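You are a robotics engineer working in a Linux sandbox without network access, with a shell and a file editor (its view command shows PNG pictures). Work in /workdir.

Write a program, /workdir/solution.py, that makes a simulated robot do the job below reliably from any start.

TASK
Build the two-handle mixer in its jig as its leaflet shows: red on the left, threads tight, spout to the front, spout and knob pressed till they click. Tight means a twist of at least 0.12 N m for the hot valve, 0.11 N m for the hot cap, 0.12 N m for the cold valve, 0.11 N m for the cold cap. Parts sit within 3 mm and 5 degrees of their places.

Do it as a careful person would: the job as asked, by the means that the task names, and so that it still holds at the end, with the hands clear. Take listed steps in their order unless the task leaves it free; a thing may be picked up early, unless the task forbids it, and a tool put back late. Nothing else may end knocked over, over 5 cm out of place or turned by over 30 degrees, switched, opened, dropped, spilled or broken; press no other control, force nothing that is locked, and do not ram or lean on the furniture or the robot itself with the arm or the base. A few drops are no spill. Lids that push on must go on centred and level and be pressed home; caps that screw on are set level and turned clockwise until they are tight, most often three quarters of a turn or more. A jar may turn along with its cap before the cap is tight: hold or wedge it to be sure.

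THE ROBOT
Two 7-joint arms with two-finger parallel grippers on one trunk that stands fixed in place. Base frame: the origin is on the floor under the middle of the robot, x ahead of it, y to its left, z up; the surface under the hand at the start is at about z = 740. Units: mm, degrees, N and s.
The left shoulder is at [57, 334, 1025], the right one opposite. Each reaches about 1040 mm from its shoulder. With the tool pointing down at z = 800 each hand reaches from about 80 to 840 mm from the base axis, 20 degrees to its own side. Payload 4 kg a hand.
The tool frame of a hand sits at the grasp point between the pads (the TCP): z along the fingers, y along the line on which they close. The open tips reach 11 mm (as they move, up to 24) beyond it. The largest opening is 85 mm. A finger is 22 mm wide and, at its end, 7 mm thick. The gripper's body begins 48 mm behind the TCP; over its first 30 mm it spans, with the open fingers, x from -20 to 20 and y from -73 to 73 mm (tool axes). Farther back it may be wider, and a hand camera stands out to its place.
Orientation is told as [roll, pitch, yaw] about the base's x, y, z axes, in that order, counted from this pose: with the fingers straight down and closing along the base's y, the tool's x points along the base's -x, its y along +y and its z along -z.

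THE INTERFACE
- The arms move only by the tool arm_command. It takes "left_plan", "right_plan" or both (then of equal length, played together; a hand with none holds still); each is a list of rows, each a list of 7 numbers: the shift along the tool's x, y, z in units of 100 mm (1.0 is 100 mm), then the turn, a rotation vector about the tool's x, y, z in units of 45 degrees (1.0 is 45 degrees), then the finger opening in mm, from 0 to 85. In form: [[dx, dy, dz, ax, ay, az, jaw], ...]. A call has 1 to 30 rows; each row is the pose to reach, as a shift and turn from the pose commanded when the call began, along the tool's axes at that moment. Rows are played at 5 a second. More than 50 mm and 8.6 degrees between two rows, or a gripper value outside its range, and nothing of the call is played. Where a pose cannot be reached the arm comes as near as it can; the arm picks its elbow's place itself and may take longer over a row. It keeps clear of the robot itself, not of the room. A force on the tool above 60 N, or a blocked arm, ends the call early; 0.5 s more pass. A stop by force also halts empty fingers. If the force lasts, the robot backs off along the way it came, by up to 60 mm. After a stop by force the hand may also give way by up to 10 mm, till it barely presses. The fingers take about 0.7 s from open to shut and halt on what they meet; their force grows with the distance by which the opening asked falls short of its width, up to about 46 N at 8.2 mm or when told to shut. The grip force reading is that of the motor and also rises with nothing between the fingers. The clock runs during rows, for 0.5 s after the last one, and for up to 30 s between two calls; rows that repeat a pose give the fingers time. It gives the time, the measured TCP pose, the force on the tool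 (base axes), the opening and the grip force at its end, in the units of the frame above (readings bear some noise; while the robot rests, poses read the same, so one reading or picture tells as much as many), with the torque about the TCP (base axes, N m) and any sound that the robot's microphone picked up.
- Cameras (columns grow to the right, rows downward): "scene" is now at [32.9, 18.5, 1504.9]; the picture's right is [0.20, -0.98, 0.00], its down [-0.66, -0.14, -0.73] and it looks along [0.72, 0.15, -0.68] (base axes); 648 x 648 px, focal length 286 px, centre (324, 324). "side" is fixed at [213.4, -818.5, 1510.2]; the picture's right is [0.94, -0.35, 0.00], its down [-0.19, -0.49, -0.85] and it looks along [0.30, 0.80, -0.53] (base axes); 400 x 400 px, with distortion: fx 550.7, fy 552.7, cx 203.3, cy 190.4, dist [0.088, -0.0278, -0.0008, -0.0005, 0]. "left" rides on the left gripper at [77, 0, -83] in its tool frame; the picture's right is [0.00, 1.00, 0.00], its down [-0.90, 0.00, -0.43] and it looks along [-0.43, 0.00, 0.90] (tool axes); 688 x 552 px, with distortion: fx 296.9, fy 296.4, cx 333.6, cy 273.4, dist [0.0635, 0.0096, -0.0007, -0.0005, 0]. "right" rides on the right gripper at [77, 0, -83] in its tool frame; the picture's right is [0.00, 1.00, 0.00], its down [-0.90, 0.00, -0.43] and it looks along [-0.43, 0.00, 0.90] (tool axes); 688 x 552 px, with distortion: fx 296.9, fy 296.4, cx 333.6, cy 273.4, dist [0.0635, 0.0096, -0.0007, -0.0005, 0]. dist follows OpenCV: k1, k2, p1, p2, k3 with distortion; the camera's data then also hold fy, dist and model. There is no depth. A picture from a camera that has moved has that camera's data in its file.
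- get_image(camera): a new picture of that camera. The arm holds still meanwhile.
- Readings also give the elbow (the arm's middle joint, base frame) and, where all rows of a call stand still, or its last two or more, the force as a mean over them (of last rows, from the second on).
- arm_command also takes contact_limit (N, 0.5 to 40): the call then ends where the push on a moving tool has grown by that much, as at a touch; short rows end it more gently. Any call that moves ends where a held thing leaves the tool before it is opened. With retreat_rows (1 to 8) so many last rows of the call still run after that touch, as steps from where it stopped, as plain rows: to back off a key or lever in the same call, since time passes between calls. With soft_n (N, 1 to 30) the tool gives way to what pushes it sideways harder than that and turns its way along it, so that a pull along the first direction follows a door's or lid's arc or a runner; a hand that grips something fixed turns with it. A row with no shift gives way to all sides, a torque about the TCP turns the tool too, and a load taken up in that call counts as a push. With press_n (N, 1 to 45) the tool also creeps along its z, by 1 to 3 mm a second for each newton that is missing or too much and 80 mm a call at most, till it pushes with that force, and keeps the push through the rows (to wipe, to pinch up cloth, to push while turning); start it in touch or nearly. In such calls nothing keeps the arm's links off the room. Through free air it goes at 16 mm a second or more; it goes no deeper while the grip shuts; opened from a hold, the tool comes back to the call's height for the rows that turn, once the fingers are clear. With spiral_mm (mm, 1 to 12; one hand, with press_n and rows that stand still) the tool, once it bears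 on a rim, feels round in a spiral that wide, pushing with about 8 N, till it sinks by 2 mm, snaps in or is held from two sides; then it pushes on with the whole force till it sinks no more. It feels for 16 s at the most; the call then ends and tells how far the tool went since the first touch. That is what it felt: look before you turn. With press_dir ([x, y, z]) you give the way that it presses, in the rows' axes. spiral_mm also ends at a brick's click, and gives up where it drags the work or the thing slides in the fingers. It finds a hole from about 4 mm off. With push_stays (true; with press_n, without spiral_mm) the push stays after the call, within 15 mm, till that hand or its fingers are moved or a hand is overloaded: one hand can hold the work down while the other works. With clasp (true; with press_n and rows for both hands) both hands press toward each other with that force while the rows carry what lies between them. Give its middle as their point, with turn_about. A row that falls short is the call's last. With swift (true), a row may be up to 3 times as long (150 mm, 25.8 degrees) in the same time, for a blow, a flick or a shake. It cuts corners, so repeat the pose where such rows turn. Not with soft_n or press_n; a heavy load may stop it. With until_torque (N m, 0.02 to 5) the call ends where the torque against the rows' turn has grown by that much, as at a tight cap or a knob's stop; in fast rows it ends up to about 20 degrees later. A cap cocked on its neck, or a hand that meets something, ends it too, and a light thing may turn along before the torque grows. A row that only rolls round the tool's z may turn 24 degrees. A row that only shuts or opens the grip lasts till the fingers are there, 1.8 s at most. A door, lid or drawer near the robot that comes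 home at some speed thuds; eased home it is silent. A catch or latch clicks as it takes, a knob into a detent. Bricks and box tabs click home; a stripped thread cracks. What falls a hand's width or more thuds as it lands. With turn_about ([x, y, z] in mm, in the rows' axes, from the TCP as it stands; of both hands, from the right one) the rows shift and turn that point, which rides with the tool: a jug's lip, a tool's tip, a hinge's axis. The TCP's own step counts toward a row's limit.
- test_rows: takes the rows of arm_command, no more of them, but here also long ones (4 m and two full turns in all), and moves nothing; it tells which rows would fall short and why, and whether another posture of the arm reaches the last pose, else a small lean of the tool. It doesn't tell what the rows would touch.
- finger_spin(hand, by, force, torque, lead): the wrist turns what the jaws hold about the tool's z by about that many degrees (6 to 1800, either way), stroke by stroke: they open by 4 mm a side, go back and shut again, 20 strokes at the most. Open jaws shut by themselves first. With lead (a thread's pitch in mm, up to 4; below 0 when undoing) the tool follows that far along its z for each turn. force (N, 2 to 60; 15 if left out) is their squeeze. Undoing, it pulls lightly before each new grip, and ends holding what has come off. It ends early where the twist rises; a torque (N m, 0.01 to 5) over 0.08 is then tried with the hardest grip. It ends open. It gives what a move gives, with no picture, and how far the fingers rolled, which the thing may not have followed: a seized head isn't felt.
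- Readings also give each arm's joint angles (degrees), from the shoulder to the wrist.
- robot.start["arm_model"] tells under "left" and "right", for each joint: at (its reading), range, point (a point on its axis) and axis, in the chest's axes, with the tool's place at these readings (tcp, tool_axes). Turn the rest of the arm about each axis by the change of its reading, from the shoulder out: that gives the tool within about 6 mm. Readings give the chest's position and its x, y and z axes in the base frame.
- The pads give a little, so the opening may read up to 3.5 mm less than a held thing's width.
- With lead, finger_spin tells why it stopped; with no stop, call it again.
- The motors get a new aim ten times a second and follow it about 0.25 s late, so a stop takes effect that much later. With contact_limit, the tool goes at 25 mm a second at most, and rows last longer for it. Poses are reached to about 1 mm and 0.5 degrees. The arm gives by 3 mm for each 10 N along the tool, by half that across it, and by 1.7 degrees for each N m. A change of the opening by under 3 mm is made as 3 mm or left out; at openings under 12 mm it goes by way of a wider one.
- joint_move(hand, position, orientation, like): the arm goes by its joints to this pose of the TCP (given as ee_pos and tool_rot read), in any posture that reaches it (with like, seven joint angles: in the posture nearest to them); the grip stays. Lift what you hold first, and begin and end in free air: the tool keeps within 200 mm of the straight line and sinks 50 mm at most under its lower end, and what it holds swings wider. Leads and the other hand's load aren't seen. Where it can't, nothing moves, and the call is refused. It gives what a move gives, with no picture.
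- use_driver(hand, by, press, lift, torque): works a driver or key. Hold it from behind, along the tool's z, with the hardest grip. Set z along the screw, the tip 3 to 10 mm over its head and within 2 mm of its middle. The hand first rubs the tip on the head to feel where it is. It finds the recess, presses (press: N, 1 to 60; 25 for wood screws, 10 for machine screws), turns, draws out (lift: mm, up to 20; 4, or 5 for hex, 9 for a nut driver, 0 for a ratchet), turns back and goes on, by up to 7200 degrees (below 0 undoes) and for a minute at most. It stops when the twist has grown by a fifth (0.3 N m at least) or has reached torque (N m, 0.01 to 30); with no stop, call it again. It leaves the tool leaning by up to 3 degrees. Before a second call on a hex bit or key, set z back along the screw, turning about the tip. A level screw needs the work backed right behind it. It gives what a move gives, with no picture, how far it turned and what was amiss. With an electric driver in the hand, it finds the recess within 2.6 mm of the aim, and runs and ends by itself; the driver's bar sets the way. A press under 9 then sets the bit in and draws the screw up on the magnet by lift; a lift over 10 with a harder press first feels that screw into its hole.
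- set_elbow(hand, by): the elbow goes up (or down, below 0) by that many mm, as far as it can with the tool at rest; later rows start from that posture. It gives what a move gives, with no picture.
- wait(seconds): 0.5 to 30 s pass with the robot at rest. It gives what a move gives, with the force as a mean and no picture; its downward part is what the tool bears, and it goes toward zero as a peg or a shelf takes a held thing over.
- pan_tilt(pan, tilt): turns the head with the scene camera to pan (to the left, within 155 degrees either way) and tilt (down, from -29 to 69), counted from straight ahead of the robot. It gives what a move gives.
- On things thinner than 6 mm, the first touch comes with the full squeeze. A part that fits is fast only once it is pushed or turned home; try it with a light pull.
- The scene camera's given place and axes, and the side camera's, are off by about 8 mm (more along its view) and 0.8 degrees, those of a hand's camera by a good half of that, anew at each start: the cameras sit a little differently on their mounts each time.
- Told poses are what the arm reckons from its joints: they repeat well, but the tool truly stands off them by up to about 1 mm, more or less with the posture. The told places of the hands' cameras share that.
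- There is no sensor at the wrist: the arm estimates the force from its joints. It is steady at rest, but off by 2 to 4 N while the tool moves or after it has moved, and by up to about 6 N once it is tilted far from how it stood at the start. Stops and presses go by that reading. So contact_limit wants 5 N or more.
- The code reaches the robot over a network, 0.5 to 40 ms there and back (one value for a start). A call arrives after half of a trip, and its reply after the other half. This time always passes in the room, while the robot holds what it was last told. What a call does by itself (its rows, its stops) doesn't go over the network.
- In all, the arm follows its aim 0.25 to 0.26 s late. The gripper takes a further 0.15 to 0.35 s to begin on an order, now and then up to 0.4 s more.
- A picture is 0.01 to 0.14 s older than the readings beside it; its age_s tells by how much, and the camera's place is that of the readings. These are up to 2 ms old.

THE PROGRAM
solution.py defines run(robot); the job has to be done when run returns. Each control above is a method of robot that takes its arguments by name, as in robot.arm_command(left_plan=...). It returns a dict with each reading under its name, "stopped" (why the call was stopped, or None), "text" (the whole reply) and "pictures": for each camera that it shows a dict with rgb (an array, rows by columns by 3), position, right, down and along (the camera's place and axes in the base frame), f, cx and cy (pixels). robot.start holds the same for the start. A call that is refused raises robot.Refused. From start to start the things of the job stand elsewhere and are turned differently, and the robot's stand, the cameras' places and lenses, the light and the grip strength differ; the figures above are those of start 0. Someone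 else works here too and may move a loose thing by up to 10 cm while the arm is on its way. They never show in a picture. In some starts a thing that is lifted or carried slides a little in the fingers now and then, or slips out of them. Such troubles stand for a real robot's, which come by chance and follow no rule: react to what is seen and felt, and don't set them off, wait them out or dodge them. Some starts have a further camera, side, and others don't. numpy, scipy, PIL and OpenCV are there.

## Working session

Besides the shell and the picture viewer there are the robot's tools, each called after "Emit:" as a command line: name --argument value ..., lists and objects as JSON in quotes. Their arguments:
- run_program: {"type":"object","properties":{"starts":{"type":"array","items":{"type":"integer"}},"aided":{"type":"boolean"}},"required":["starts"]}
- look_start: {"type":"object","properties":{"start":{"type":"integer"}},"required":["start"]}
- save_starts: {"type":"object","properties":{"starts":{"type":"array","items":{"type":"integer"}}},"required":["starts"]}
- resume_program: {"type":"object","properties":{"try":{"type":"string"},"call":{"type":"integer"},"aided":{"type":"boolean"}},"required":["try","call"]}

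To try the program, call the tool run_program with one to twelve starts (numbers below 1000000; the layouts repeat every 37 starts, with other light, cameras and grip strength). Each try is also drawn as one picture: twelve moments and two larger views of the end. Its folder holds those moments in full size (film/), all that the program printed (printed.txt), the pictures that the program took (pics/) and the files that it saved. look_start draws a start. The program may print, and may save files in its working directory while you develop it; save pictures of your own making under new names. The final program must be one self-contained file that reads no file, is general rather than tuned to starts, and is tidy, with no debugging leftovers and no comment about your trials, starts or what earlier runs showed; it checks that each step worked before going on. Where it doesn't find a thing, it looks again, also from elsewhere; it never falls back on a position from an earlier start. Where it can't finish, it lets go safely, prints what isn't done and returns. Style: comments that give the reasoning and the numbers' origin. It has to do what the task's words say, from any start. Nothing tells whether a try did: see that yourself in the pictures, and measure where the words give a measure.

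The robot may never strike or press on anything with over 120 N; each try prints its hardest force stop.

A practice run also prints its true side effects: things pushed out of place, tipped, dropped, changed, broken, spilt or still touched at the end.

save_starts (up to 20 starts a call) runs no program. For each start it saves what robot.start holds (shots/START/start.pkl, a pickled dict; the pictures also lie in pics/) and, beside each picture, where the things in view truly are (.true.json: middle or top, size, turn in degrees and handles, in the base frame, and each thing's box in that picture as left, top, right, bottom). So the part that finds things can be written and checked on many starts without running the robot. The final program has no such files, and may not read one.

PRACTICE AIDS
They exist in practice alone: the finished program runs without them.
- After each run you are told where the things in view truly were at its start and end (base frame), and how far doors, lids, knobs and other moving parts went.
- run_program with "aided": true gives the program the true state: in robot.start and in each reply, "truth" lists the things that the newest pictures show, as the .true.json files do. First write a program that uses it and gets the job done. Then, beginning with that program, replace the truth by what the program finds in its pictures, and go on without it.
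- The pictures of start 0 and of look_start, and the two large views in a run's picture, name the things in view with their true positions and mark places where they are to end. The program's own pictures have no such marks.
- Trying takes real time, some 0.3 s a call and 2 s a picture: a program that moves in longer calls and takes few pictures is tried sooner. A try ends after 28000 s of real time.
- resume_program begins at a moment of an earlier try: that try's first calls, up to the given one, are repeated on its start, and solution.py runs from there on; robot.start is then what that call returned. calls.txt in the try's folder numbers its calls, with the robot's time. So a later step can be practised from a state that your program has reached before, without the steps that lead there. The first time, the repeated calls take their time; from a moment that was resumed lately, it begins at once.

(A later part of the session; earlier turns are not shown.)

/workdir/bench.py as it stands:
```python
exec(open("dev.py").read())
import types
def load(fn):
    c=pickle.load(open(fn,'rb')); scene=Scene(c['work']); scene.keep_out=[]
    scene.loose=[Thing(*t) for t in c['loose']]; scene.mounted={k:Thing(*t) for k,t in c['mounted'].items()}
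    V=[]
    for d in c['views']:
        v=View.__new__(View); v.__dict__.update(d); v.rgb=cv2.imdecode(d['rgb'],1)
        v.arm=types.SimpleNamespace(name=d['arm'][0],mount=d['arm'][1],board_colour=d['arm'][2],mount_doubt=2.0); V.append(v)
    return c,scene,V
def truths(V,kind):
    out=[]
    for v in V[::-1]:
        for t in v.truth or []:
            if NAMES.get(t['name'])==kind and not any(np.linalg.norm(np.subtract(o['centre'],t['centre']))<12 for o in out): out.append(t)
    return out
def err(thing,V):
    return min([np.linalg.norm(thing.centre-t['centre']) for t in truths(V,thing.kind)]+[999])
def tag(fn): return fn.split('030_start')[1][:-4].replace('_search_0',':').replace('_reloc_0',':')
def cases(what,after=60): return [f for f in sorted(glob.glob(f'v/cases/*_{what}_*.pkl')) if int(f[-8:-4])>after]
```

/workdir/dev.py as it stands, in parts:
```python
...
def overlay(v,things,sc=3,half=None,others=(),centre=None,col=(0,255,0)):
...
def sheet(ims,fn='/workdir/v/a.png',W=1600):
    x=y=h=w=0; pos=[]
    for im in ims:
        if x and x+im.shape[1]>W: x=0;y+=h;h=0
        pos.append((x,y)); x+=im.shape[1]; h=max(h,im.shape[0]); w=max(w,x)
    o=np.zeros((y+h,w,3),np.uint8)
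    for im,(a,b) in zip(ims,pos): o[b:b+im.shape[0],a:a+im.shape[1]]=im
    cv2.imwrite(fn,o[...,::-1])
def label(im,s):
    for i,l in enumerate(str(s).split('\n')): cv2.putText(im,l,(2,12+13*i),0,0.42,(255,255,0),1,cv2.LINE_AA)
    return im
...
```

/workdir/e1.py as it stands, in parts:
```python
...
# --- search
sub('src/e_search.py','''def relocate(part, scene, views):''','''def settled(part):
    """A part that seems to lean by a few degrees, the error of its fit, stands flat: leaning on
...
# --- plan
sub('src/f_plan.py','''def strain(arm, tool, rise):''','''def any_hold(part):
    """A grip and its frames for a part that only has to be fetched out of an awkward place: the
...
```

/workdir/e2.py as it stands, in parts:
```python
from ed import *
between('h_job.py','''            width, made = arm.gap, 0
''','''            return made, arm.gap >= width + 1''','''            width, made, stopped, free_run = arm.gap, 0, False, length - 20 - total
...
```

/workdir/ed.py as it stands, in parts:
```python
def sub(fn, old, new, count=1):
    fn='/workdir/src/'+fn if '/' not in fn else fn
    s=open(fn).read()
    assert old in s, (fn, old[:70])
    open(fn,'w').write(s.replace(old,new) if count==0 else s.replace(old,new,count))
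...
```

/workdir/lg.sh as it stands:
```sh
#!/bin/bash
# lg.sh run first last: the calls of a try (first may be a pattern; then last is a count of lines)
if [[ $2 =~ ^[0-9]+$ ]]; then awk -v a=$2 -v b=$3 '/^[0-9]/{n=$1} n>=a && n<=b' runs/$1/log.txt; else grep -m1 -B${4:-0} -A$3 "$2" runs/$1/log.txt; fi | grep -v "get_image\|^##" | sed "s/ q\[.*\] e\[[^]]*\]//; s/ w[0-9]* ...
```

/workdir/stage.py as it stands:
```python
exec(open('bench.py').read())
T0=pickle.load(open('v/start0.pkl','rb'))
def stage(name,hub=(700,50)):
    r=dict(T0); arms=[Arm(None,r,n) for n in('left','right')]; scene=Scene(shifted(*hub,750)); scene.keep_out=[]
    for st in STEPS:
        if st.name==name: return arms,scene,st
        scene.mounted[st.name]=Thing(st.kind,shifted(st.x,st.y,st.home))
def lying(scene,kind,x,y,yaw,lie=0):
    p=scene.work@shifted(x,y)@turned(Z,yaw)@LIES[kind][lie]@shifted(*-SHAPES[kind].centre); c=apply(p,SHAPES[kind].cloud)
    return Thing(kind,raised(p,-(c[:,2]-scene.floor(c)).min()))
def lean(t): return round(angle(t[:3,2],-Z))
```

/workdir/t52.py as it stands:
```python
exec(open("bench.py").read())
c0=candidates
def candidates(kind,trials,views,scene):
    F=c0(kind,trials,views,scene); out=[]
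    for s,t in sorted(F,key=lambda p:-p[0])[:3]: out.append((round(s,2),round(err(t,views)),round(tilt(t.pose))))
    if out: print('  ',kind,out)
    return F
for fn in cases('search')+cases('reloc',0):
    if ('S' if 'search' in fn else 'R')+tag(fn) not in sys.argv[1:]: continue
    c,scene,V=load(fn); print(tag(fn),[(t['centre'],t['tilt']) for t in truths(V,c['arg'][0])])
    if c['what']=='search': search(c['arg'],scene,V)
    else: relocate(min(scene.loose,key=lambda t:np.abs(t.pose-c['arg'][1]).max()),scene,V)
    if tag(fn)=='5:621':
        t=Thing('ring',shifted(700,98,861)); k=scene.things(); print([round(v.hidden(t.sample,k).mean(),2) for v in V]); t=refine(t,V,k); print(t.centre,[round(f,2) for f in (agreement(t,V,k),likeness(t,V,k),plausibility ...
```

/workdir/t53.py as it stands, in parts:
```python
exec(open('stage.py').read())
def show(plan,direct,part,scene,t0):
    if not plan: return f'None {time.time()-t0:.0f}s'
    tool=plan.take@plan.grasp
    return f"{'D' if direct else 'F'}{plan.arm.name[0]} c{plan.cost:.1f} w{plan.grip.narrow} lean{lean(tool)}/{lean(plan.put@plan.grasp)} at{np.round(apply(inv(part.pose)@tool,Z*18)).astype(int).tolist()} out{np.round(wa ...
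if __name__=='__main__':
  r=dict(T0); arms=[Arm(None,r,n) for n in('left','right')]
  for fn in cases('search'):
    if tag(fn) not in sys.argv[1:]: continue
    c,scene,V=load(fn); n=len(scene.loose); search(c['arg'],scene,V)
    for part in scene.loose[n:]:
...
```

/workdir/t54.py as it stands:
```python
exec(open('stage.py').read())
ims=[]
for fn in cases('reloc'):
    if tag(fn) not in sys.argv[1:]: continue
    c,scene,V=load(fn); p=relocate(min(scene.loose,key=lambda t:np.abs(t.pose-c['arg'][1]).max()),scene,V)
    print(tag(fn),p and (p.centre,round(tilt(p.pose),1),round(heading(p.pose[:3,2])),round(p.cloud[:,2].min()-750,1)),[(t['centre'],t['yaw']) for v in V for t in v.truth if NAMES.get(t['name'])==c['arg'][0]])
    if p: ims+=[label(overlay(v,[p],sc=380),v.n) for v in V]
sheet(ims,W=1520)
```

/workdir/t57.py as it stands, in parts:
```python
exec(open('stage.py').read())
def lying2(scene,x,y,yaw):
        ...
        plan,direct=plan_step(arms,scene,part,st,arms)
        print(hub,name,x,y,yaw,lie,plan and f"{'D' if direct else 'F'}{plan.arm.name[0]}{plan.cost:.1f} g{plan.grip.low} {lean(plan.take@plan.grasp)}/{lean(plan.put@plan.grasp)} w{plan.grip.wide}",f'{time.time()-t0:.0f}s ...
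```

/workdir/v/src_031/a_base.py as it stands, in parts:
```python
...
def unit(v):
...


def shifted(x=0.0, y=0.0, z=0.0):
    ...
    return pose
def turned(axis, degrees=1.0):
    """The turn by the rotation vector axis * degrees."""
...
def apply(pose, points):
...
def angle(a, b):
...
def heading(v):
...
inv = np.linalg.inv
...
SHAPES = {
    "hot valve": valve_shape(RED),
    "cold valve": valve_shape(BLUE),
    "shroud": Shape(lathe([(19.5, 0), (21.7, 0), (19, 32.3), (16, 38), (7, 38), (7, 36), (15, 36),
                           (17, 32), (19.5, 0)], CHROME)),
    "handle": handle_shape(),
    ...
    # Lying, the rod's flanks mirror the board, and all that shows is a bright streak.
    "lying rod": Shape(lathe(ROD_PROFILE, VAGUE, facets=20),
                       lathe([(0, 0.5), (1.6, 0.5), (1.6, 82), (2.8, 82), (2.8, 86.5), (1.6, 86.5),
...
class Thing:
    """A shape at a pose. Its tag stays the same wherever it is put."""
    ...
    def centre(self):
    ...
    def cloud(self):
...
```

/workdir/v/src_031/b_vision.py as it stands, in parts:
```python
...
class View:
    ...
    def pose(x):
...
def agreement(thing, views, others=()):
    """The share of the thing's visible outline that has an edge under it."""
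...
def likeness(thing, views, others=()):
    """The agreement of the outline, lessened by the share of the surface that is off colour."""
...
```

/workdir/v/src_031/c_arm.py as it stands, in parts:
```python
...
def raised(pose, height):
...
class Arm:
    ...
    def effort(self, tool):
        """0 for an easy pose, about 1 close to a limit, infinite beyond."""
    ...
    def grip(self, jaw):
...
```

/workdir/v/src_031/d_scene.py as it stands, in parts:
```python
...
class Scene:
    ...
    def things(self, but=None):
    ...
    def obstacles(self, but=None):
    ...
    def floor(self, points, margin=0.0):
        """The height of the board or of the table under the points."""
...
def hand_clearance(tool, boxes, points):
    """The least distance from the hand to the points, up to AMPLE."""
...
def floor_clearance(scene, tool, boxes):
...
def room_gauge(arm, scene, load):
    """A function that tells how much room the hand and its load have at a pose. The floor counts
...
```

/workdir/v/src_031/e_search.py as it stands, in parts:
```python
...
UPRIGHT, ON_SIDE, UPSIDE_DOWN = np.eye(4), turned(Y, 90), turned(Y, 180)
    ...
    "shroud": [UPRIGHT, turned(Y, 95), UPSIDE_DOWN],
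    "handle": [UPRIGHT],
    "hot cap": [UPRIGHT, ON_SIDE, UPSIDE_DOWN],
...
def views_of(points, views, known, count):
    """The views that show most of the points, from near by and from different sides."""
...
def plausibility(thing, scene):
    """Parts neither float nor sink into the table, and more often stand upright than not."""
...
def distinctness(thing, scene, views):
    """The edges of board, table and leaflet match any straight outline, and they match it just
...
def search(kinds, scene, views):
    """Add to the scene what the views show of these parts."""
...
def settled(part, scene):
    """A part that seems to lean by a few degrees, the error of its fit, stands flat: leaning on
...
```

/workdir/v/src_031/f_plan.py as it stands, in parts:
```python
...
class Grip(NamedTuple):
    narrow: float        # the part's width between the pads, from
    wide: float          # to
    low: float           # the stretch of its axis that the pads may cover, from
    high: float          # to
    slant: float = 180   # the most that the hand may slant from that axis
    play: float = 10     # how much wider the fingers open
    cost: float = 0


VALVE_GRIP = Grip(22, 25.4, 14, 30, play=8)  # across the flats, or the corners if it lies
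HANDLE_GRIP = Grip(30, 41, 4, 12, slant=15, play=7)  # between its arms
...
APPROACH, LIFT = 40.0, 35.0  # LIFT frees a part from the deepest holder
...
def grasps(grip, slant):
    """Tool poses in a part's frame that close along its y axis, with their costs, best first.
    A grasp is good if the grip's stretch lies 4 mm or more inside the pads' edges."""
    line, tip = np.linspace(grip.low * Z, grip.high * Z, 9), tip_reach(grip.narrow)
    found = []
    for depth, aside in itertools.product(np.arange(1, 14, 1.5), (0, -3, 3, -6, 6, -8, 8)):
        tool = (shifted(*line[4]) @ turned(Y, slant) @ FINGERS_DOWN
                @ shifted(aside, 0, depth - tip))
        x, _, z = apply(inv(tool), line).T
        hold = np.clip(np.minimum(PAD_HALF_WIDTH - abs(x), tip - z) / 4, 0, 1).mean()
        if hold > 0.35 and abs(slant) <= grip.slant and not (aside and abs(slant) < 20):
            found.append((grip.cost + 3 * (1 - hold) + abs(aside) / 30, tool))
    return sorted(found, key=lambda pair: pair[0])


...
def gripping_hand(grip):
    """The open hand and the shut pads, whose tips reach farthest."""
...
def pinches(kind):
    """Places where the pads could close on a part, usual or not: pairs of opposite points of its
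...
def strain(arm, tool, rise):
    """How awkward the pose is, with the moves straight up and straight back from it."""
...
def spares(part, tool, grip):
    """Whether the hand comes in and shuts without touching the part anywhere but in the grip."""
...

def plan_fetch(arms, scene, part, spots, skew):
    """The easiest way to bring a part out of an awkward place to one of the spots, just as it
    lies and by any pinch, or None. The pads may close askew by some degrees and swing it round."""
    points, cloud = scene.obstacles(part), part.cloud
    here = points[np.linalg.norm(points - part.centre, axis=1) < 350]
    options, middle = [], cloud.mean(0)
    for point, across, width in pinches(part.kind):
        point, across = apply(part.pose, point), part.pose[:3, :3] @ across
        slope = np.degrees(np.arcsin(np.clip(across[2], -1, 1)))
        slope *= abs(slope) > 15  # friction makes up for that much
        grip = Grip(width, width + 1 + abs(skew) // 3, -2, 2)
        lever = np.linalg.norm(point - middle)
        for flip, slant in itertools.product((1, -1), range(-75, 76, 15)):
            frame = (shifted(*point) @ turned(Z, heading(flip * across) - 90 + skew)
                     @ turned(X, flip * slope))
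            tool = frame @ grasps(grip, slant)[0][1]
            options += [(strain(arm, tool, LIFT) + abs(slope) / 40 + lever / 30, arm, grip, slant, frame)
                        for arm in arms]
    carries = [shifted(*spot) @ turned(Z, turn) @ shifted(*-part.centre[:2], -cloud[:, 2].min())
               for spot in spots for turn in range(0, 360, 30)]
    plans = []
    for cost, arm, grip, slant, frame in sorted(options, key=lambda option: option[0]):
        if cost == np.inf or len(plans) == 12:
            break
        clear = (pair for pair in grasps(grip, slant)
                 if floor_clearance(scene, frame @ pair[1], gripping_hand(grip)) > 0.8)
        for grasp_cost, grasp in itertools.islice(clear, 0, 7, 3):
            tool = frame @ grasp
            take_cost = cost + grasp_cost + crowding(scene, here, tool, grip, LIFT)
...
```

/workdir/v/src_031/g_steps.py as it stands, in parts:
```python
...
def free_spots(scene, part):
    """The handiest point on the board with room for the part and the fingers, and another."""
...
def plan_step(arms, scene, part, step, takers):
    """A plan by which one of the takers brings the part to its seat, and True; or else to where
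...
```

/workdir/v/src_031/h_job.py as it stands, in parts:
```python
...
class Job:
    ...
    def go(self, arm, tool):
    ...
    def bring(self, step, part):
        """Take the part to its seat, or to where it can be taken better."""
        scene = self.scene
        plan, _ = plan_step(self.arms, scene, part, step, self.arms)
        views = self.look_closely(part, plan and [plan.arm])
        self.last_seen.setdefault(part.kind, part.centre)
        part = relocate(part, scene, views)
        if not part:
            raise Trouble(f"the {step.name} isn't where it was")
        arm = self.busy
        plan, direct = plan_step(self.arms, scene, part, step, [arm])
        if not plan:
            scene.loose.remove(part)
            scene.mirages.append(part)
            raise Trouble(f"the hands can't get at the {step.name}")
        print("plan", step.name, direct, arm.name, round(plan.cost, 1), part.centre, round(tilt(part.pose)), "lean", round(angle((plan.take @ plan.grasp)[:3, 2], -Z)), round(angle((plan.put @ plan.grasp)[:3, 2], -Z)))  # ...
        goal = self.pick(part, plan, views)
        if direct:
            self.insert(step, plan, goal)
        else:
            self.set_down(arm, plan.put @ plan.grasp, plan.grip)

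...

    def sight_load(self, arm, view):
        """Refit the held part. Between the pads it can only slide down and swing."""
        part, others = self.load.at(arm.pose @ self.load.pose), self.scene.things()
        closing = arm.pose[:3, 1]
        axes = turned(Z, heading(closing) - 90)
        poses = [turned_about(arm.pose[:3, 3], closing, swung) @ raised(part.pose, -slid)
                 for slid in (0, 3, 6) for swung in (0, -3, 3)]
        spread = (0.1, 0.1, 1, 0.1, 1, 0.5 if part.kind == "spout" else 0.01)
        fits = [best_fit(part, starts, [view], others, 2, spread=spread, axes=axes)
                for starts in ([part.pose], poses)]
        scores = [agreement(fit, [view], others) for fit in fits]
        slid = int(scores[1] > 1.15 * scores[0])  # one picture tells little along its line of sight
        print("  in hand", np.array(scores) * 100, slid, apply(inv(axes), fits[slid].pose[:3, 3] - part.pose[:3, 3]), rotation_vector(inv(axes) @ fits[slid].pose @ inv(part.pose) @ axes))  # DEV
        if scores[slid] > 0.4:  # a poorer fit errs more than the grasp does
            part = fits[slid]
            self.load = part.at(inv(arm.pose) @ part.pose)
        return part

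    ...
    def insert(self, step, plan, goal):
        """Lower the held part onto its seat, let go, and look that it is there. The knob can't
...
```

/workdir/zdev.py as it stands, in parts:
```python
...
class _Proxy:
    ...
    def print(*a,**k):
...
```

```bash
cd /workdir && cat replay.py; cat t45.py; ./lg.sh 031_start11 "DROP handle 5" 12 | cut -c1-170
```

```text
import sys,os,pickle,copy,io
run=sys.argv[1]; os.makedirs('/tmp/rp_'+run,exist_ok=True); os.chdir('/tmp/rp_'+run)
G={'__name__':'old'}; exec(open(f'/workdir/runs/{run}/solution.py').read(),G); np=G['np']
def plain(t): return (t.kind,t.pose)
def pv(v): return dict(rgb=G['cv2'].imencode('.png',v.rgb)[1],told=v.told,tool=v.tool,opening=v.opening,focal=v.focal,middle=v.middle,distortion=v.distortion,size=v.size,truth=v.truth,n=v.n,arm=(v.arm.name,v.arm.mount,v.arm.board_colour))
def look(self):
    r=self.call("get_image",camera=self.name); v=G['View'](r["pictures"][self.name],self); v.truth=r.get('truth'); v.n=self.robot.n-1; return v
G['Arm'].look=look
count={}
def dump(what,arg,scene,views):
    key=(what,len(scene.mounted)); count[key]=count.get(key,0)+1
    if count[key]>(3 if what=='search' else 4): return
    pickle.dump(dict(what=what,arg=arg,work=scene.work,loose=[plain(t) for t in scene.loose],mounted={k:plain(t) for k,t in scene.mounted.items()},views=[pv(v) for v in views]),open(f'/workdir/v/cases/{run}_{what}_{views[-1].n:04d}.pkl','wb'))
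    if what=='search' and count[key]==3 and len(scene.mounted)==11: raise SystemExit('enough')
s0,r0=G['search'],G['relocate']
def search(kinds,scene,views): dump('search',list(kinds),scene,views); return s0(kinds,scene,views)
def relocate(part,scene,views): dump('reloc',plain(part),scene,views); return r0(part,scene,views)
G['search'],G['relocate']=search,relocate
f=open(f'/workdir/runs/{run}/tape.pkl','rb'); T=[]
while f.peek(1): T.append(pickle.load(f))
class R:
    class Refused(Exception): pass
    def __getattr__(s,n): raise SystemExit('end of tape')
call0=G['Arm'].call
def call(self,control,**a):
    rows=a.get(self.name+'_plan')
    nxt=T[self.robot.n][1].get(self.name+'_plan') if self.robot.n<len(T) else None
    if rows and (nxt is None or np.shape(nxt)!=np.shape(rows) or np.abs(np.subtract(nxt,rows)).max()>0.02): print('refused',self.robot.n,np.round(rows[0],3).tolist(),flush=True); raise G['Trouble']('refused')
    return call0(self,control,**a)
G['Arm'].call=call
G['_RESUME']=('x',0); G['_unpack']=lambda fn,n:T
G['run'](R())
from dev import *
run=sys.argv[1]; T,arms,V=tapeviews(run); V={v.n:v for v in V}
c=np.array(eval(sys.argv[2]),float); r=float(sys.argv[3])
ims=[]
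for n in map(int,sys.argv[4:]):
    v=V[n]; h=int(r*297/np.linalg.norm(c-v.camera[:3,3]))
    ims.append(label(overlay(v,[],sc=300,half=h,centre=c),n))
sheet(ims,W=1500)
# DROP handle 5 11 [ 39.2 -144.5 167.3]
# cold handle: the part slipped out of the fingers
254 R c1 [614.9,-39.3,916.5] [0.0,-0.1,150.2] F[0.5,-1.9,-2.8] T0.16 g14.0 
255 R c5 [615.5,-39.7,956.6] [-0.1,-0.1,150.2] F[0.2,-1.9,-0.7] T0.1 g14.0 
256 R c10 [589.6,-158.6,894.9] [-28.5,-29.2,125.7] F[0.2,1.2,-5.4] T0.19 g85.2 
258 R c11 [615.0,-39.5,939.8] [0.0,-0.1,163.2] F[0.4,-0.6,-1.8] T0.01 g85.2 
260 R c20 [544.4,-77.1,921.6] [25.0,-0.2,-62.1] F[0.6,-0.6,-3.3] T0.03 g85.2 
262 R c18 [340.1,-430.6,990.4] [-0.3,0.2,180.0] F[1.3,0.5,-2.3] T-0.01 g85.2 
263 L c13 [579.2,-24.9,920.9] [-19.8,15.7,148.2] F[0.8,-0.7,-0.2] T0.08 g85.2 
```

```bash
cd /workdir && sed -i "s/    if what=='search' and count\[key\]==3 and len(scene.mounted)==11: raise SystemExit('enough')/    if (what=='search' and count[key]==3 and len(scene.mounted)==11) or (what=='reloc' and count[key]==4 and len(scene.mounted)==8): raise SystemExit('enough')/" replay.py && (for s in 11 1 7 9 13 14 8 0; do echo 031_start$s; done | xargs -P2 -I{} sh -c 'python replay.py {} > /tmp/rp_{}.txt 2>&1' > /dev/null 2>&1 &) ; python t45.py 031_start11 "(641,-76,773)" 60 257 259 261 264 266
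```

```text
(no output)
```

View /workdir/v/a.png

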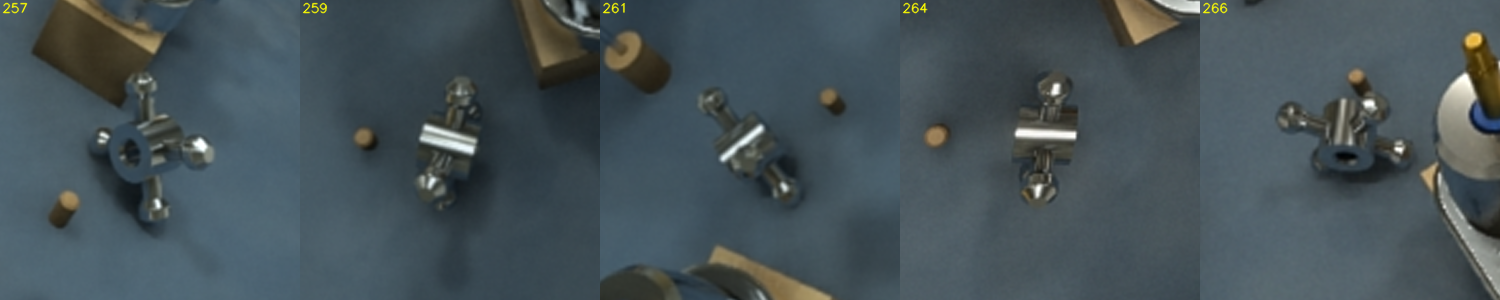

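```bash
cd /workdir && cat > /tmp/p.py <<'EOF'
from ed import *
sub('e_search.py','''    "handle": [UPRIGHT],''','''    "handle": [UPRIGHT, ON_SIDE @ turned(Z, 45)],''')
sub('f_plan.py','''    carries = [shifted(*spot) @ turned(Z, turn) @ shifted(*-part.centre[:2], -cloud[:, 2].min())
               for spot in spots for turn in range(0, 360, 30)]
''','''    axis = part.pose[:3, 2] * np.copysign(1, part.pose[2, 2])
    tip = min(angle(axis, Z), 40) * (part.kind == "handle")  # so that it falls flat
    lie = turned(unit(np.cross(axis, Z)), tip) @ shifted(*-part.centre)
    lie = raised(lie, -apply(lie, cloud)[:, 2].min())
    carries = [shifted(*spot) @ turned(Z, turn) @ lie for spot in spots for turn in range(0, 360, 30)]
''')
h='h_job.py'
sub(h,'''        if direct:
            self.insert(step, plan, goal)
''','''        if direct:
            self.come_forward(arm)
            self.insert(step, plan, goal)
''')
sub(h,'''    def sight_load(self, arm, view):''','''    def come_forward(self, arm):
        """The hands can hardly get at the strip behind the jig, so a part from the back of the
        board is carried round beside the jig and not over that strip."""
        x, y, _ = apply(inv(self.scene.work) @ arm.aim, self.load.centre)
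        shift = self.scene.work[:3, :3] @ (-x, np.copysign(max(180 - abs(y), 0), y), 0)
        via = shifted(*shift) @ arm.aim
        if x > 70 and arm.effort(via) < np.inf and room_gauge(arm, self.scene, self.load)(via) > 10:
            self.go(arm, via)

    def sight_load(self, arm, view):''')
EOF
PYTHONPATH=. python /tmp/p.py; sleep 420; cat /tmp/rp_031*.txt | cut -c1-200; ls v/cases | grep 031 | grep -E "start(1|7|9|13|14|11)_.*_0(2[5-9]|[3-9])" | sed 's/031_start//;s/.pkl//' | tr '\n' ' '
```

```text
3 and len(scene.mounted)==11) or (what=='reloc' and count[key]==4 and len(scene.mounted)==8): raise SystemExit('enough')
                                                                                                                                     ^^^^^^^^^^^^^^^^^^^^^^^^^^
SystemExit: enough
 | cpu 195s 443MB
Not done: cold handle, hot cap, cold cap, rod, knob, ring, spout. | cpu 252s 381MB
3 and len(scene.mounted)==11) or (what=='reloc' and count[key]==4 and len(scene.mounted)==8): raise SystemExit('enough')
                                                                                                                                     ^^^^^^^^^^^^^^^^^^^^^^^^^^
SystemExit: enough
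 | cpu 205s 434MB
11_search_0261 11_search_0266 11_search_0270 1_reloc_0263 1_reloc_0287 1_reloc_0305 1_reloc_0330 1_reloc_0418 1_reloc_0442 1_reloc_0494 1_reloc_0517 1_reloc_0530 1_reloc_0542 1_search_0259 1_search_0325 1_search_0437 1_search_0513 1_search_0526 1_search_0538 7_reloc_0272 7_reloc_0296 7_reloc_0351 7_reloc_0374 7_reloc_0386 7_reloc_0400 7_search_0291 7_search_0370 7_search_0382 7_search_0395 9_reloc_0260 9_reloc_0273 9_reloc_0293 9_reloc_0343 9_reloc_0393 9_reloc_0417 9_reloc_0431 9_search_0269 9_search_0289 9_search_0412 9_search_0426 9_search_0439 
```

```bash
cd /workdir; pgrep -af replay.py; grep -c come_forward src/h_job.py; sed -i "s/def tag(fn): return fn.split('030_start')\[1\]/def tag(fn): return ('n' if '031_' in fn else '')+fn.split('_start')[1]/" bench.py; ls v/cases | grep 031 | grep -E "start(13|14|8|0)_search" | sed 's/031_start//;s/.pkl//' | tr '\n' ' '; timeout 500 python t53.py n11:261 n1:513 n7:370 n9:412
```

```text
2
0_search_0046 0_search_0072 0_search_0156 0_search_0262 0_search_0429 0_search_0461 0_search_0506 0_search_0527 0_search_0593 0_search_0606 0_search_0647 0_search_0651 0_search_0663 13_search_0047 13_search_0394 13_search_0408 13_search_0421 14_search_0047 14_search_0256 14_search_0366 14_search_0450 14_search_0462 14_search_0475 8_search_0046 8_search_0071 8_search_0330 8_search_0432 8_search_0515 8_search_0519 8_search_0524 n11:261 handle 1 Fr c2.5 w20 lean0/40 at[-6, 6, 10] out[0, 0, 35] to[-86, -43, 25] 2s
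n1:513 rod 8 Fr c5.2 w5 lean30/30 at[-8, -2, 15] out[0, 0, 35] to[-60, -277, 7] 12s
n7:370 rod 2 None 13s
n9:412 rod 2 None 15s
```

```bash
cd /workdir && ls v/cases | grep 031 | grep -E "start(13|14)_reloc_0(39|4[0-9])" | sed 's/031_start//;s/.pkl//' | tr '\n' ' '; timeout 500 python t54.py n1:517 n1:530 n7:374 n9:417 n13:398 n14:454 n13:399 n14:455
```

```text
13_reloc_0399 13_reloc_0413 13_reloc_0425 14_reloc_0431 14_reloc_0454 14_reloc_0466 14_reloc_0479 n13:399 (array([782.64, -31.95, 753.93]), 88.3, 127, -0.1) [([785.0, -37.0, 754.0], -138.0), ([785.0, -37.0, 754.0], -138.0)]
n14:454 (array([767.13, -58.19, 753.93]), 88.3, 126, -0.1) [([770.0, -62.0, 754.0], -139.0), ([770.0, -62.0, 754.0], -139.0)]
n1:517 (array([724.75, -61.88, 753.93]), 88.3, 122, -0.1) [([725.0, -61.0, 754.0], -144.0), ([725.0, -61.0, 754.0], -144.0)]
n1:530 (array([723.  , -59.13, 753.93]), 88.3, 122, -0.1) [([725.0, -61.0, 754.0], -144.0), ([725.0, -61.0, 754.0], -144.0)]
n7:374 (array([773.82, 171.85, 753.93]), 88.3, -109, -0.1) [([774.0, 172.0, 754.0], -21.0), ([774.0, 172.0, 754.0], -21.0)]
n9:417 (array([714.45,  -0.97, 753.93]), 88.3, 95, -0.1) [([715.0, 0.0, 754.0], 5.0), ([715.0, 0.0, 754.0], 5.0)]
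```

View /workdir/v/a.png

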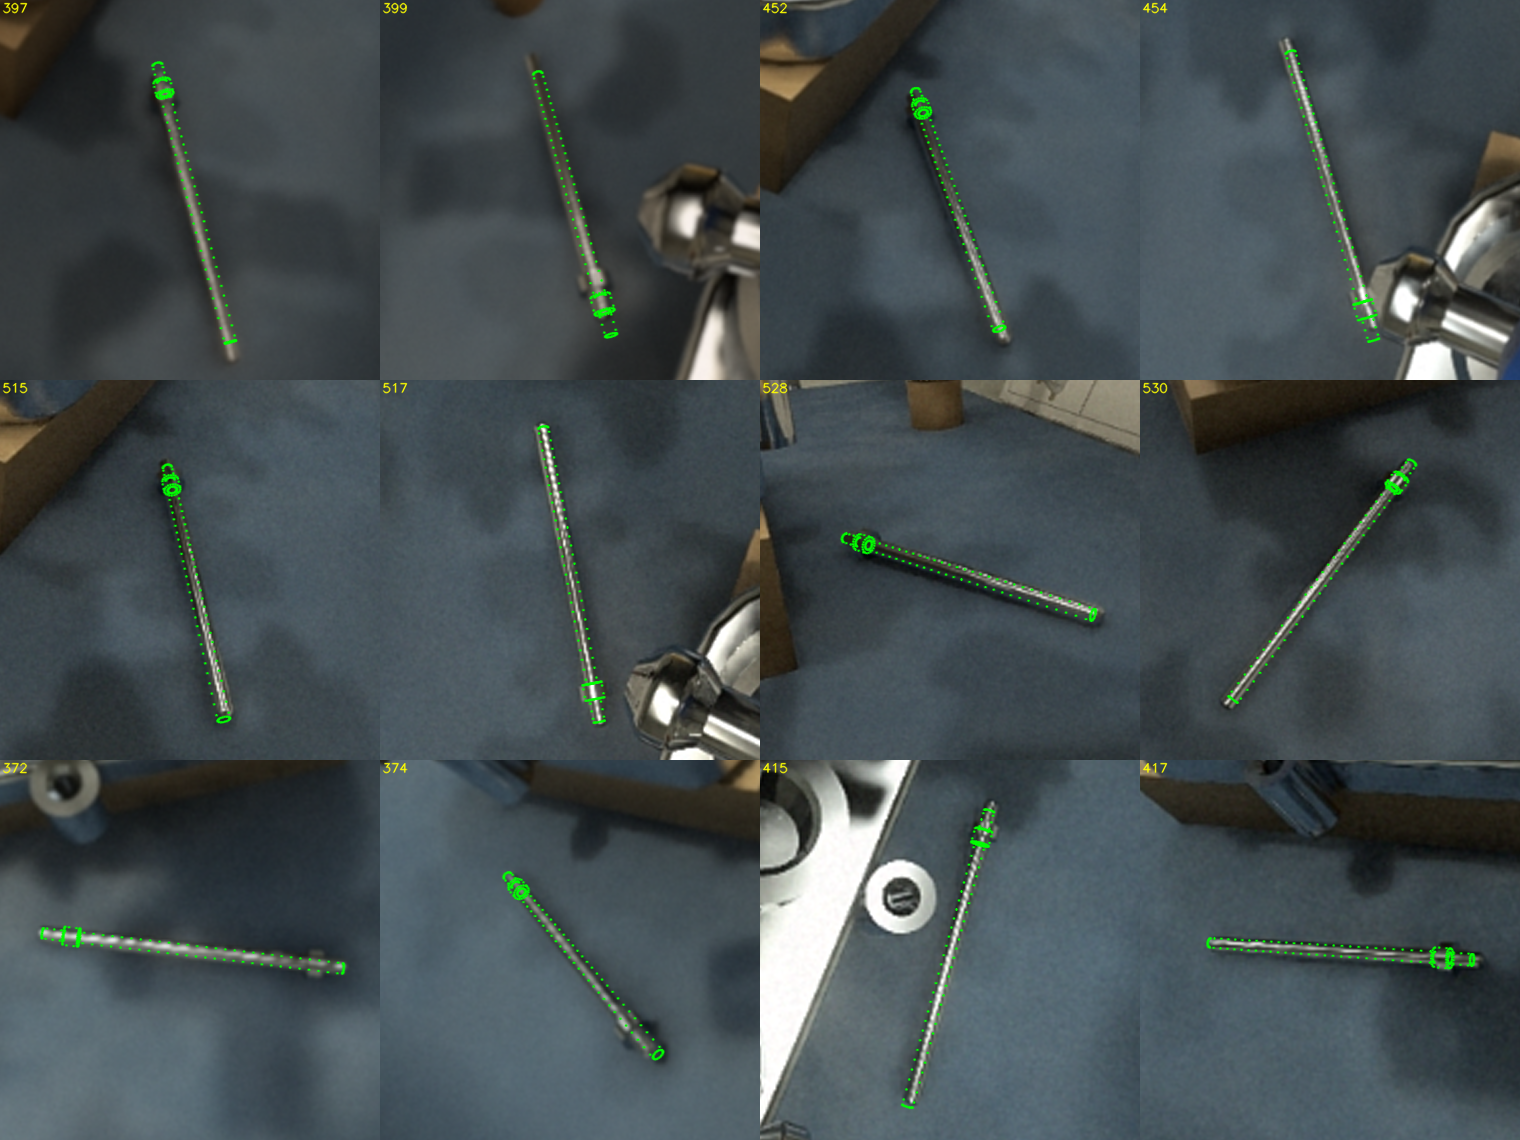

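```bash
cd /workdir && cat > t58.py <<'EOF'
exec(open('stage.py').read())
import inspect
src=open('src/f_plan.py').read(); src=src[src.index('def plan_fetch'):]
src=src.replace('spots, skew):','spots, skew, roll):').replace('turned(X, flip * slope)','turned(X, flip * (slope + roll))').replace('range(-75, 76, 15)','SL')
exec(src)
def lying2(scene,x,y,yaw):
    p=scene.work@shifted(x,y,3.9)@turned(Z,yaw)@turned(Y,88.3)@shifted(z=-47.5)
    return settled(Thing('rod',p,SHAPES['lying rod']),scene)
SL=[0,7,-7,15,-15,22,-22,30,-30,45,-45]
for hub,x,y,yaw in (((650,0),75,-61,122),((700,50),85,-87,127),((700,0),70,-62,126),((700,150),74,22,71),((650,0),65,0,95)):
    arms,scene,st=stage('rod',hub); part=lying2(scene,x,y,yaw); scene.loose=[part]; out=[]; t0=time.time()
    for skew,roll in ((0,0),(25,0),(-25,0),(45,0),(-45,0),(60,0),(-60,0),(0,8),(30,8),(-30,8),(45,8),(-45,8)):
        plan=plan_fetch(arms,scene,part,free_spots(scene,part),skew,roll)
        if plan: out.append(f'{skew}/{roll}:{plan.arm.name[0]}{plan.cost:.1f} l{lean(plan.take@plan.grasp)}')
    print(hub,x,y,out,f'{time.time()-t0:.0f}s',flush=True)
EOF
timeout 570 python t58.py
```

```text
(650, 0) 75 -61 [] 29s
(700, 50) 85 -87 [] 23s
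(700, 0) 70 -62 [] 24s
(700, 150) 74 22 ['25/0:l8.2 l45'] 22s
(650, 0) 65 0 [] 28s
```

```bash
cd /workdir && cat > /tmp/p.py <<'EOF'
from ed import *
f='f_plan.py'
sub(f,'''    cost: float = 0

''','''    cost: float = 0
    centred: float = 20  # at a smaller slant the part is held in the middle of the pads' width

''')
sub(f,'not (aside and abs(slant) < 20)','not (aside and abs(slant) < grip.centred)')
sub(f,'Grip(width, width + 1 + abs(skew) // 3, -2, 2)','Grip(width, width + 1 + abs(skew) // 3, -2, 2, centred=0)')
EOF
PYTHONPATH=. python /tmp/p.py; timeout 570 python t58.py
```

```text
(650, 0) 75 -61 ['0/0:r7.1 l7'] 39s
(700, 50) 85 -87 [] 31s
(700, 0) 70 -62 [] 31s
(700, 150) 74 22 ['25/0:l8.2 l45', '-25/0:l7.8 l15'] 30s
(650, 0) 65 0 [] 44s
```

```bash
cd /workdir && cat > t59.py <<'EOF'
exec(open('stage.py').read())
def lying2(scene,x,y,yaw):
    p=scene.work@shifted(x,y,3.9)@turned(Z,yaw)@turned(Y,88.3)@shifted(z=-47.5)
    return settled(Thing('rod',p,SHAPES['lying rod']),scene)
arms,scene,st=stage('rod',(700,50)); part=lying2(scene,85,-87,127); pts=scene.obstacles(part)
print([(np.round(p[2]),np.round(heading(a)),w) for p,a,w in pinches('rod')][::6])
for s in (10,50,83):
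  for skew in (60,-60,45,-45):
    for slant in (22,30,45,-22,-30,-45):
        grip=Grip(5,6+abs(skew)//3,-2,2,centred=0); point=apply(part.pose,s*Z)
        frame=shifted(*point)@turned(Z,127+skew)
        tool=frame@grasps(grip,slant)[0][1]
        if min(strain(arms[1],tool,LIFT),strain(arms[1],tool@turned(Z,180),LIFT))==np.inf: continue
        G=[frame@g for _,g in grasps(grip,slant)]; fl=[floor_clearance(scene,t,gripping_hand(grip)) for t in G]; t=G[int(np.argmax(fl))]
        print(s,skew,slant,'floor %.1f'%max(fl),'room %.1f'%max(hand_clearance(u,gripping_hand(grip),pts) for u in (t,t@turned(Z,180))),spares(part,t,grip))
EOF
python t59.py
```

```text
[(2.0, 63.0, 5), (4.0, -9.0, 5), (10.0, -81.0, 5), (16.0, -153.0, 5), (22.0, 117.0, 5), (28.0, 45.0, 5), (32.0, -27.0, 5), (38.0, -99.0, 5), (44.0, 171.0, 5), (50.0, 99.0, 5), (56.0, 27.0, 5), (58.0, -45.0, 5), (64.0, -135.0, 5), (70.0, 153.0, 5), (76.0, 81.0, 5), (82.0, 81.0, 10), (84.0, -171.0, 10), (90.0, 45.0, 5), (92.0, -27.0, 5)]
10 60 22 floor -0.6 room 0.0 True
10 60 30 floor -0.9 room 0.0 True
10 60 45 floor -1.1 room 0.0 False
10 -60 -22 floor -0.6 room 2.0 False
10 -60 -30 floor -0.9 room 0.0 False
10 -60 -45 floor -1.1 room 0.0 True
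10 45 22 floor -0.6 room 1.4 True
10 45 30 floor -0.9 room 0.0 True
10 45 45 floor -1.1 room 0.0 True
10 -45 -45 floor -1.1 room 0.0 True
50 60 22 floor 0.6 room 0.0 False
50 60 30 floor 0.3 room 0.0 True
50 60 45 floor 0.1 room 0.0 False
50 -60 -22 floor 0.6 room 0.0 False
50 -60 -30 floor 0.3 room 0.1 False
50 -60 -45 floor 0.1 room 3.6 True
50 45 22 floor 0.6 room 0.0 False
50 45 30 floor 0.3 room 0.0 True
50 45 45 floor 0.1 room 0.0 True
50 -45 -30 floor 0.3 room 8.9 True
50 -45 -45 floor 0.1 room 10.7 True
83 60 22 floor 1.6 room 0.0 False
83 60 30 floor 1.3 room 0.0 True
83 60 45 floor 1.1 room 0.0 True
83 -60 -22 floor 1.6 room 0.0 True
83 -60 -30 floor 1.3 room 0.0 True
83 -60 -45 floor 1.1 room 0.0 True
83 45 22 floor 1.6 room 0.0 False
83 45 30 floor 1.3 room 0.0 True
83 45 45 floor 1.1 room 0.0 True
83 -45 -22 floor 1.6 room 0.0 True
83 -45 -30 floor 1.3 room 0.0 True
83 -45 -45 floor 1.1 room 0.0 True
```

```bash
cd /workdir && cat > /tmp/p.py <<'EOF'
from ed import *
f='f_plan.py'
sub(f,'''        lever = np.linalg.norm(point - middle)
''','''        lacking = max(scene.floor(point) + 4.7 - point[2], 0)  # the very tips have to nip a thin part
        cost = abs(slope) / 40 + np.linalg.norm(point - middle) / 30 + lacking
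''')
sub(f,'''itertools.product((1, -1), range(-75, 76, 15)):
            frame = (shifted(*point) @''','''itertools.product((1, -1), (*range(-24, 25, 8), 32, -32, 45, -45, 60, -60)):
            frame = (shifted(*point + lacking * Z) @''')
sub(f,'''            options += [(strain(arm, tool, LIFT) + abs(slope) / 40 + lever / 30, arm, grip, slant, frame)
                        for arm in arms]''','''            options += [(cost + strain(arm, tool, LIFT), arm, grip, slant, frame) for arm in arms]''')
EOF
PYTHONPATH=. python /tmp/p.py; sed -i "s/.replace('range(-75, 76, 15)','SL')//; s/,(0,8),(30,8),(-30,8),(45,8),(-45,8))/,(0,8),(30,8),(-30,8))/" t58.py; timeout 570 python t58.py
```

```text
(650, 0) 75 -61 ['0/0:r7.8 l8', '25/0:r8.4 l8', '-25/0:r7.4 l24', '45/0:r9.7 l16', '-45/0:r8.0 l24', '60/0:r9.5 l16', '-60/0:r8.9 l24'] 34s
(700, 50) 85 -87 ['25/0:r10.3 l24', '45/0:r8.6 l24', '-45/0:r7.5 l32', '60/0:r8.5 l24', '-60/0:r7.8 l32'] 29s
(700, 0) 70 -62 ['45/0:r9.6 l16', '-45/0:r8.5 l32', '60/0:r9.8 l16', '-60/0:r8.9 l24'] 31s
(700, 150) 74 22 ['25/0:l7.7 l32', '-25/0:l9.1 l16'] 30s
(650, 0) 65 0 ['0/0:r13.4 l60'] 42s
```

```bash
cd /workdir && cat > /tmp/p.py <<'EOF'
from ed import *
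h='h_job.py'
sub(h,'''        arm = self.busy
        plan, direct = plan_step(self.arms, scene, part, step, [arm])
        if not plan:
''','''        # The arm that has looked shares its errors with the pictures, so it has the first turn.
        for arm in sorted(self.arms, key=lambda arm: arm is not self.busy):
            plan, direct = plan_step(self.arms, scene, part, step, [arm])
            if plan:
                break
        else:
''')
EOF
PYTHONPATH=. python /tmp/p.py; sed -i 's/out.append((round(s,2),round(err(t,views)),round(tilt(t.pose))))/out.append((round(s,2),round(err(t,views)),round(tilt(t.pose)),np.round(apply(inv(scene.work),t.centre)).astype(int).tolist()))/; s/\[:3\]: out/[:4]: out/' t52.py;  timeout 570 python t52.py Sn1:513 Sn1:526 Sn9:426 Sn9:439 Sn14:462 Sn13:408 Sn8:515 Sn8:519 Sn8:524 Sn0:647 Sn0:651; ./lg.sh 031_start8 "spout: the spout wasn" 8 | cut -c1-150; grep -E "^# (plan spout|  before)" runs/031_start8/log.txt | tail -3
```

```text
n0:647 [([344.0, 266.0, 753.0], 93)]
   spout [(0.11, 424, 6, [109, 101, 81]), (0.11, 424, 6, [109, 101, 81]), (0.07, 425, 4, [111, 101, 80]), (0.07, 425, 4, [111, 101, 80])]
   spout [(0.16, 537, 91, [126, -202, 41]), (0.16, 537, 91, [126, -202, 41]), (0.05, 371, 102, [-22, -106, 91]), (0.05, 371, 102, [-22, -106, 91])]
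n0:651 [([344.0, 266.0, 753.0], 93)]
   spout [(0.11, 424, 6, [109, 101, 81]), (0.11, 424, 6, [109, 101, 81]), (0.07, 425, 4, [111, 101, 80]), (0.07, 425, 4, [111, 101, 80])]
   spout [(0.26, 512, 92, [198, 175, 55]), (0.26, 512, 92, [198, 175, 55]), (0.19, 519, 90, [205, 186, 53]), (0.18, 521, 106, [206, 186, 53])]
n13:408 [([785.0, -37.0, 754.0], 88)]
   rod [(0.63, 2, 87, [88, -86, 4]), (0.63, 2, 87, [88, -86, 4]), (0.63, 2, 87, [88, -86, 4]), (0.63, 2, 87, [88, -86, 4])]
n14:462 [([770.0, -62.0, 754.0], 88)]
   rod [(0.64, 2, 87, [69, -61, 6]), (0.64, 2, 87, [69, -61, 6]), (0.62, 6, 86, [66, -58, 6]), (0.62, 6, 86, [66, -58, 6])]
n1:513 [([725.0, -61.0, 754.0], 88)]
   rod [(0.61, 8, 92, [70, -56, 7]), (0.61, 8, 92, [70, -56, 7]), (0.61, 8, 92, [70, -56, 7]), (0.61, 8, 92, [70, -56, 7])]
n1:526 [([725.0, -61.0, 754.0], 88)]
   rod [(0.68, 1, 89, [74, -61, 4]), (0.68, 1, 89, [74, -61, 4]), (0.68, 1, 89, [74, -61, 4]), (0.68, 1, 89, [74, -61, 4])]
n8:515 [([690.0, 110.0, 774.0], 87)]
   spout [(0.07, 13, 103, [101, 117, 24]), (0.07, 13, 103, [101, 117, 24]), (0.06, 9, 101, [91, 107, 16]), (0.06, 9, 101, [91, 107, 16])]
n8:519 [([690.0, 110.0, 774.0], 87)]
   spout [(0.03, 69, 2, [129, 97, 79]), (0.03, 69, 2, [129, 97, 79])]
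   spout [(0.16, 8, 100, [84, 105, 23]), (0.16, 8, 100, [84, 105, 23]), (0.04, 8, 101, [87, 108, 16]), (0.04, 8, 101, [87, 108, 16])]
n8:524 [([690.0, 110.0, 774.0], 87)]
   spout [(0.03, 69, 2, [129, 97, 79]), (0.03, 69, 2, [129, 97, 79])]
   spout [(0.16, 8, 100, [84, 105, 23]), (0.16, 8, 100, [84, 105, 23]), (0.05, 49, 94, [125, 87, 48]), (0.05, 49, 94, [125, 87, 48])]
n9:426 [([715.0, 0.0, 754.0], 88)]
   rod [(0.54, 1, 87, [64, 1, 4]), (0.54, 1, 87, [64, 1, 4]), (0.51, 5, 90, [64, 4, 4]), (0.51, 5, 90, [64, 4, 4])]
n9:439 [([715.0, 0.0, 754.0], 88)]
   rod [(0.61, 2, 88, [64, 1, 4]), (0.61, 2, 88, [64, 1, 4]), (0.5, 1, 90, [65, 0, 4]), (0.5, 1, 90, [65, 0, 4])]
# spout: the spout wasn't found
579 R c1 [465.8,-377.2,922.3] [16.6,-18.7,-107.2] F[-0.6,-0.7,-0.2] T-0.02 g85.2 
580 R c5 [458.6,-362.3,959.1] [16.7,-18.7,-107.2] F[-1.5,-0.4,-0.1] T-0.13 g85.2 
581 R c13 [339.8,-430.4,989.9] [0.1,0.2,179.8] F[-1.7,-0.9,0.5] T-0.08 g85.2 
582 L c21 [497.8,-25.9,894.6] [-28.2,-29.6,67.5] F[0.0,-2.0,-1.8] T0.03 g85.2 
584 L c16 [571.0,39.7,933.0] [-0.2,15.1,150.0] F[-0.7,-0.3,-1.6] T0.09 g85.2 
586 L c9 [599.4,95.2,921.1] [25.0,-2.2,-165.4] F[-0.9,-1.9,-0.1] T0.18 g85.2 
#   before 0.32 [ 0.  -0.1 -0.4]
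# plan spout True left 4.9 [689.6 109.2 772.3] 90 lean 48 50
#   before 0.3 [-0.1 -0.3  0.1]
```

```bash
cd /workdir && cat > t60.py <<'EOF'
exec(open("bench.py").read())
c0=candidates; keep=[]
def candidates(kind,trials,views,scene):
    F=c0(kind,trials,views,scene); keep.extend(F); return F
for fn in cases('search'):
    if tag(fn) not in sys.argv[1:]: continue
    c,scene,V=load(fn); search(c['arg'],scene,V)
    s,t=max(keep,key=lambda p:p[0]); k=scene.things(); near=views_of(t.sample,V,k,4)
    print(s,[round(f,2) for f in (agreement(t,near,k),likeness(t,near,k),plausibility(t,scene),distinctness(t,scene,near))],[v.n for v in near])
    sheet([label(overlay(v,[t],sc=380,others=k),v.n) for v in V],W=1520)
EOF
python t60.py n8:519
```

```text
0.16148482352225896 [0.24, 0.2, 1.0, 0.79] [519, 511, 517, 513]
```

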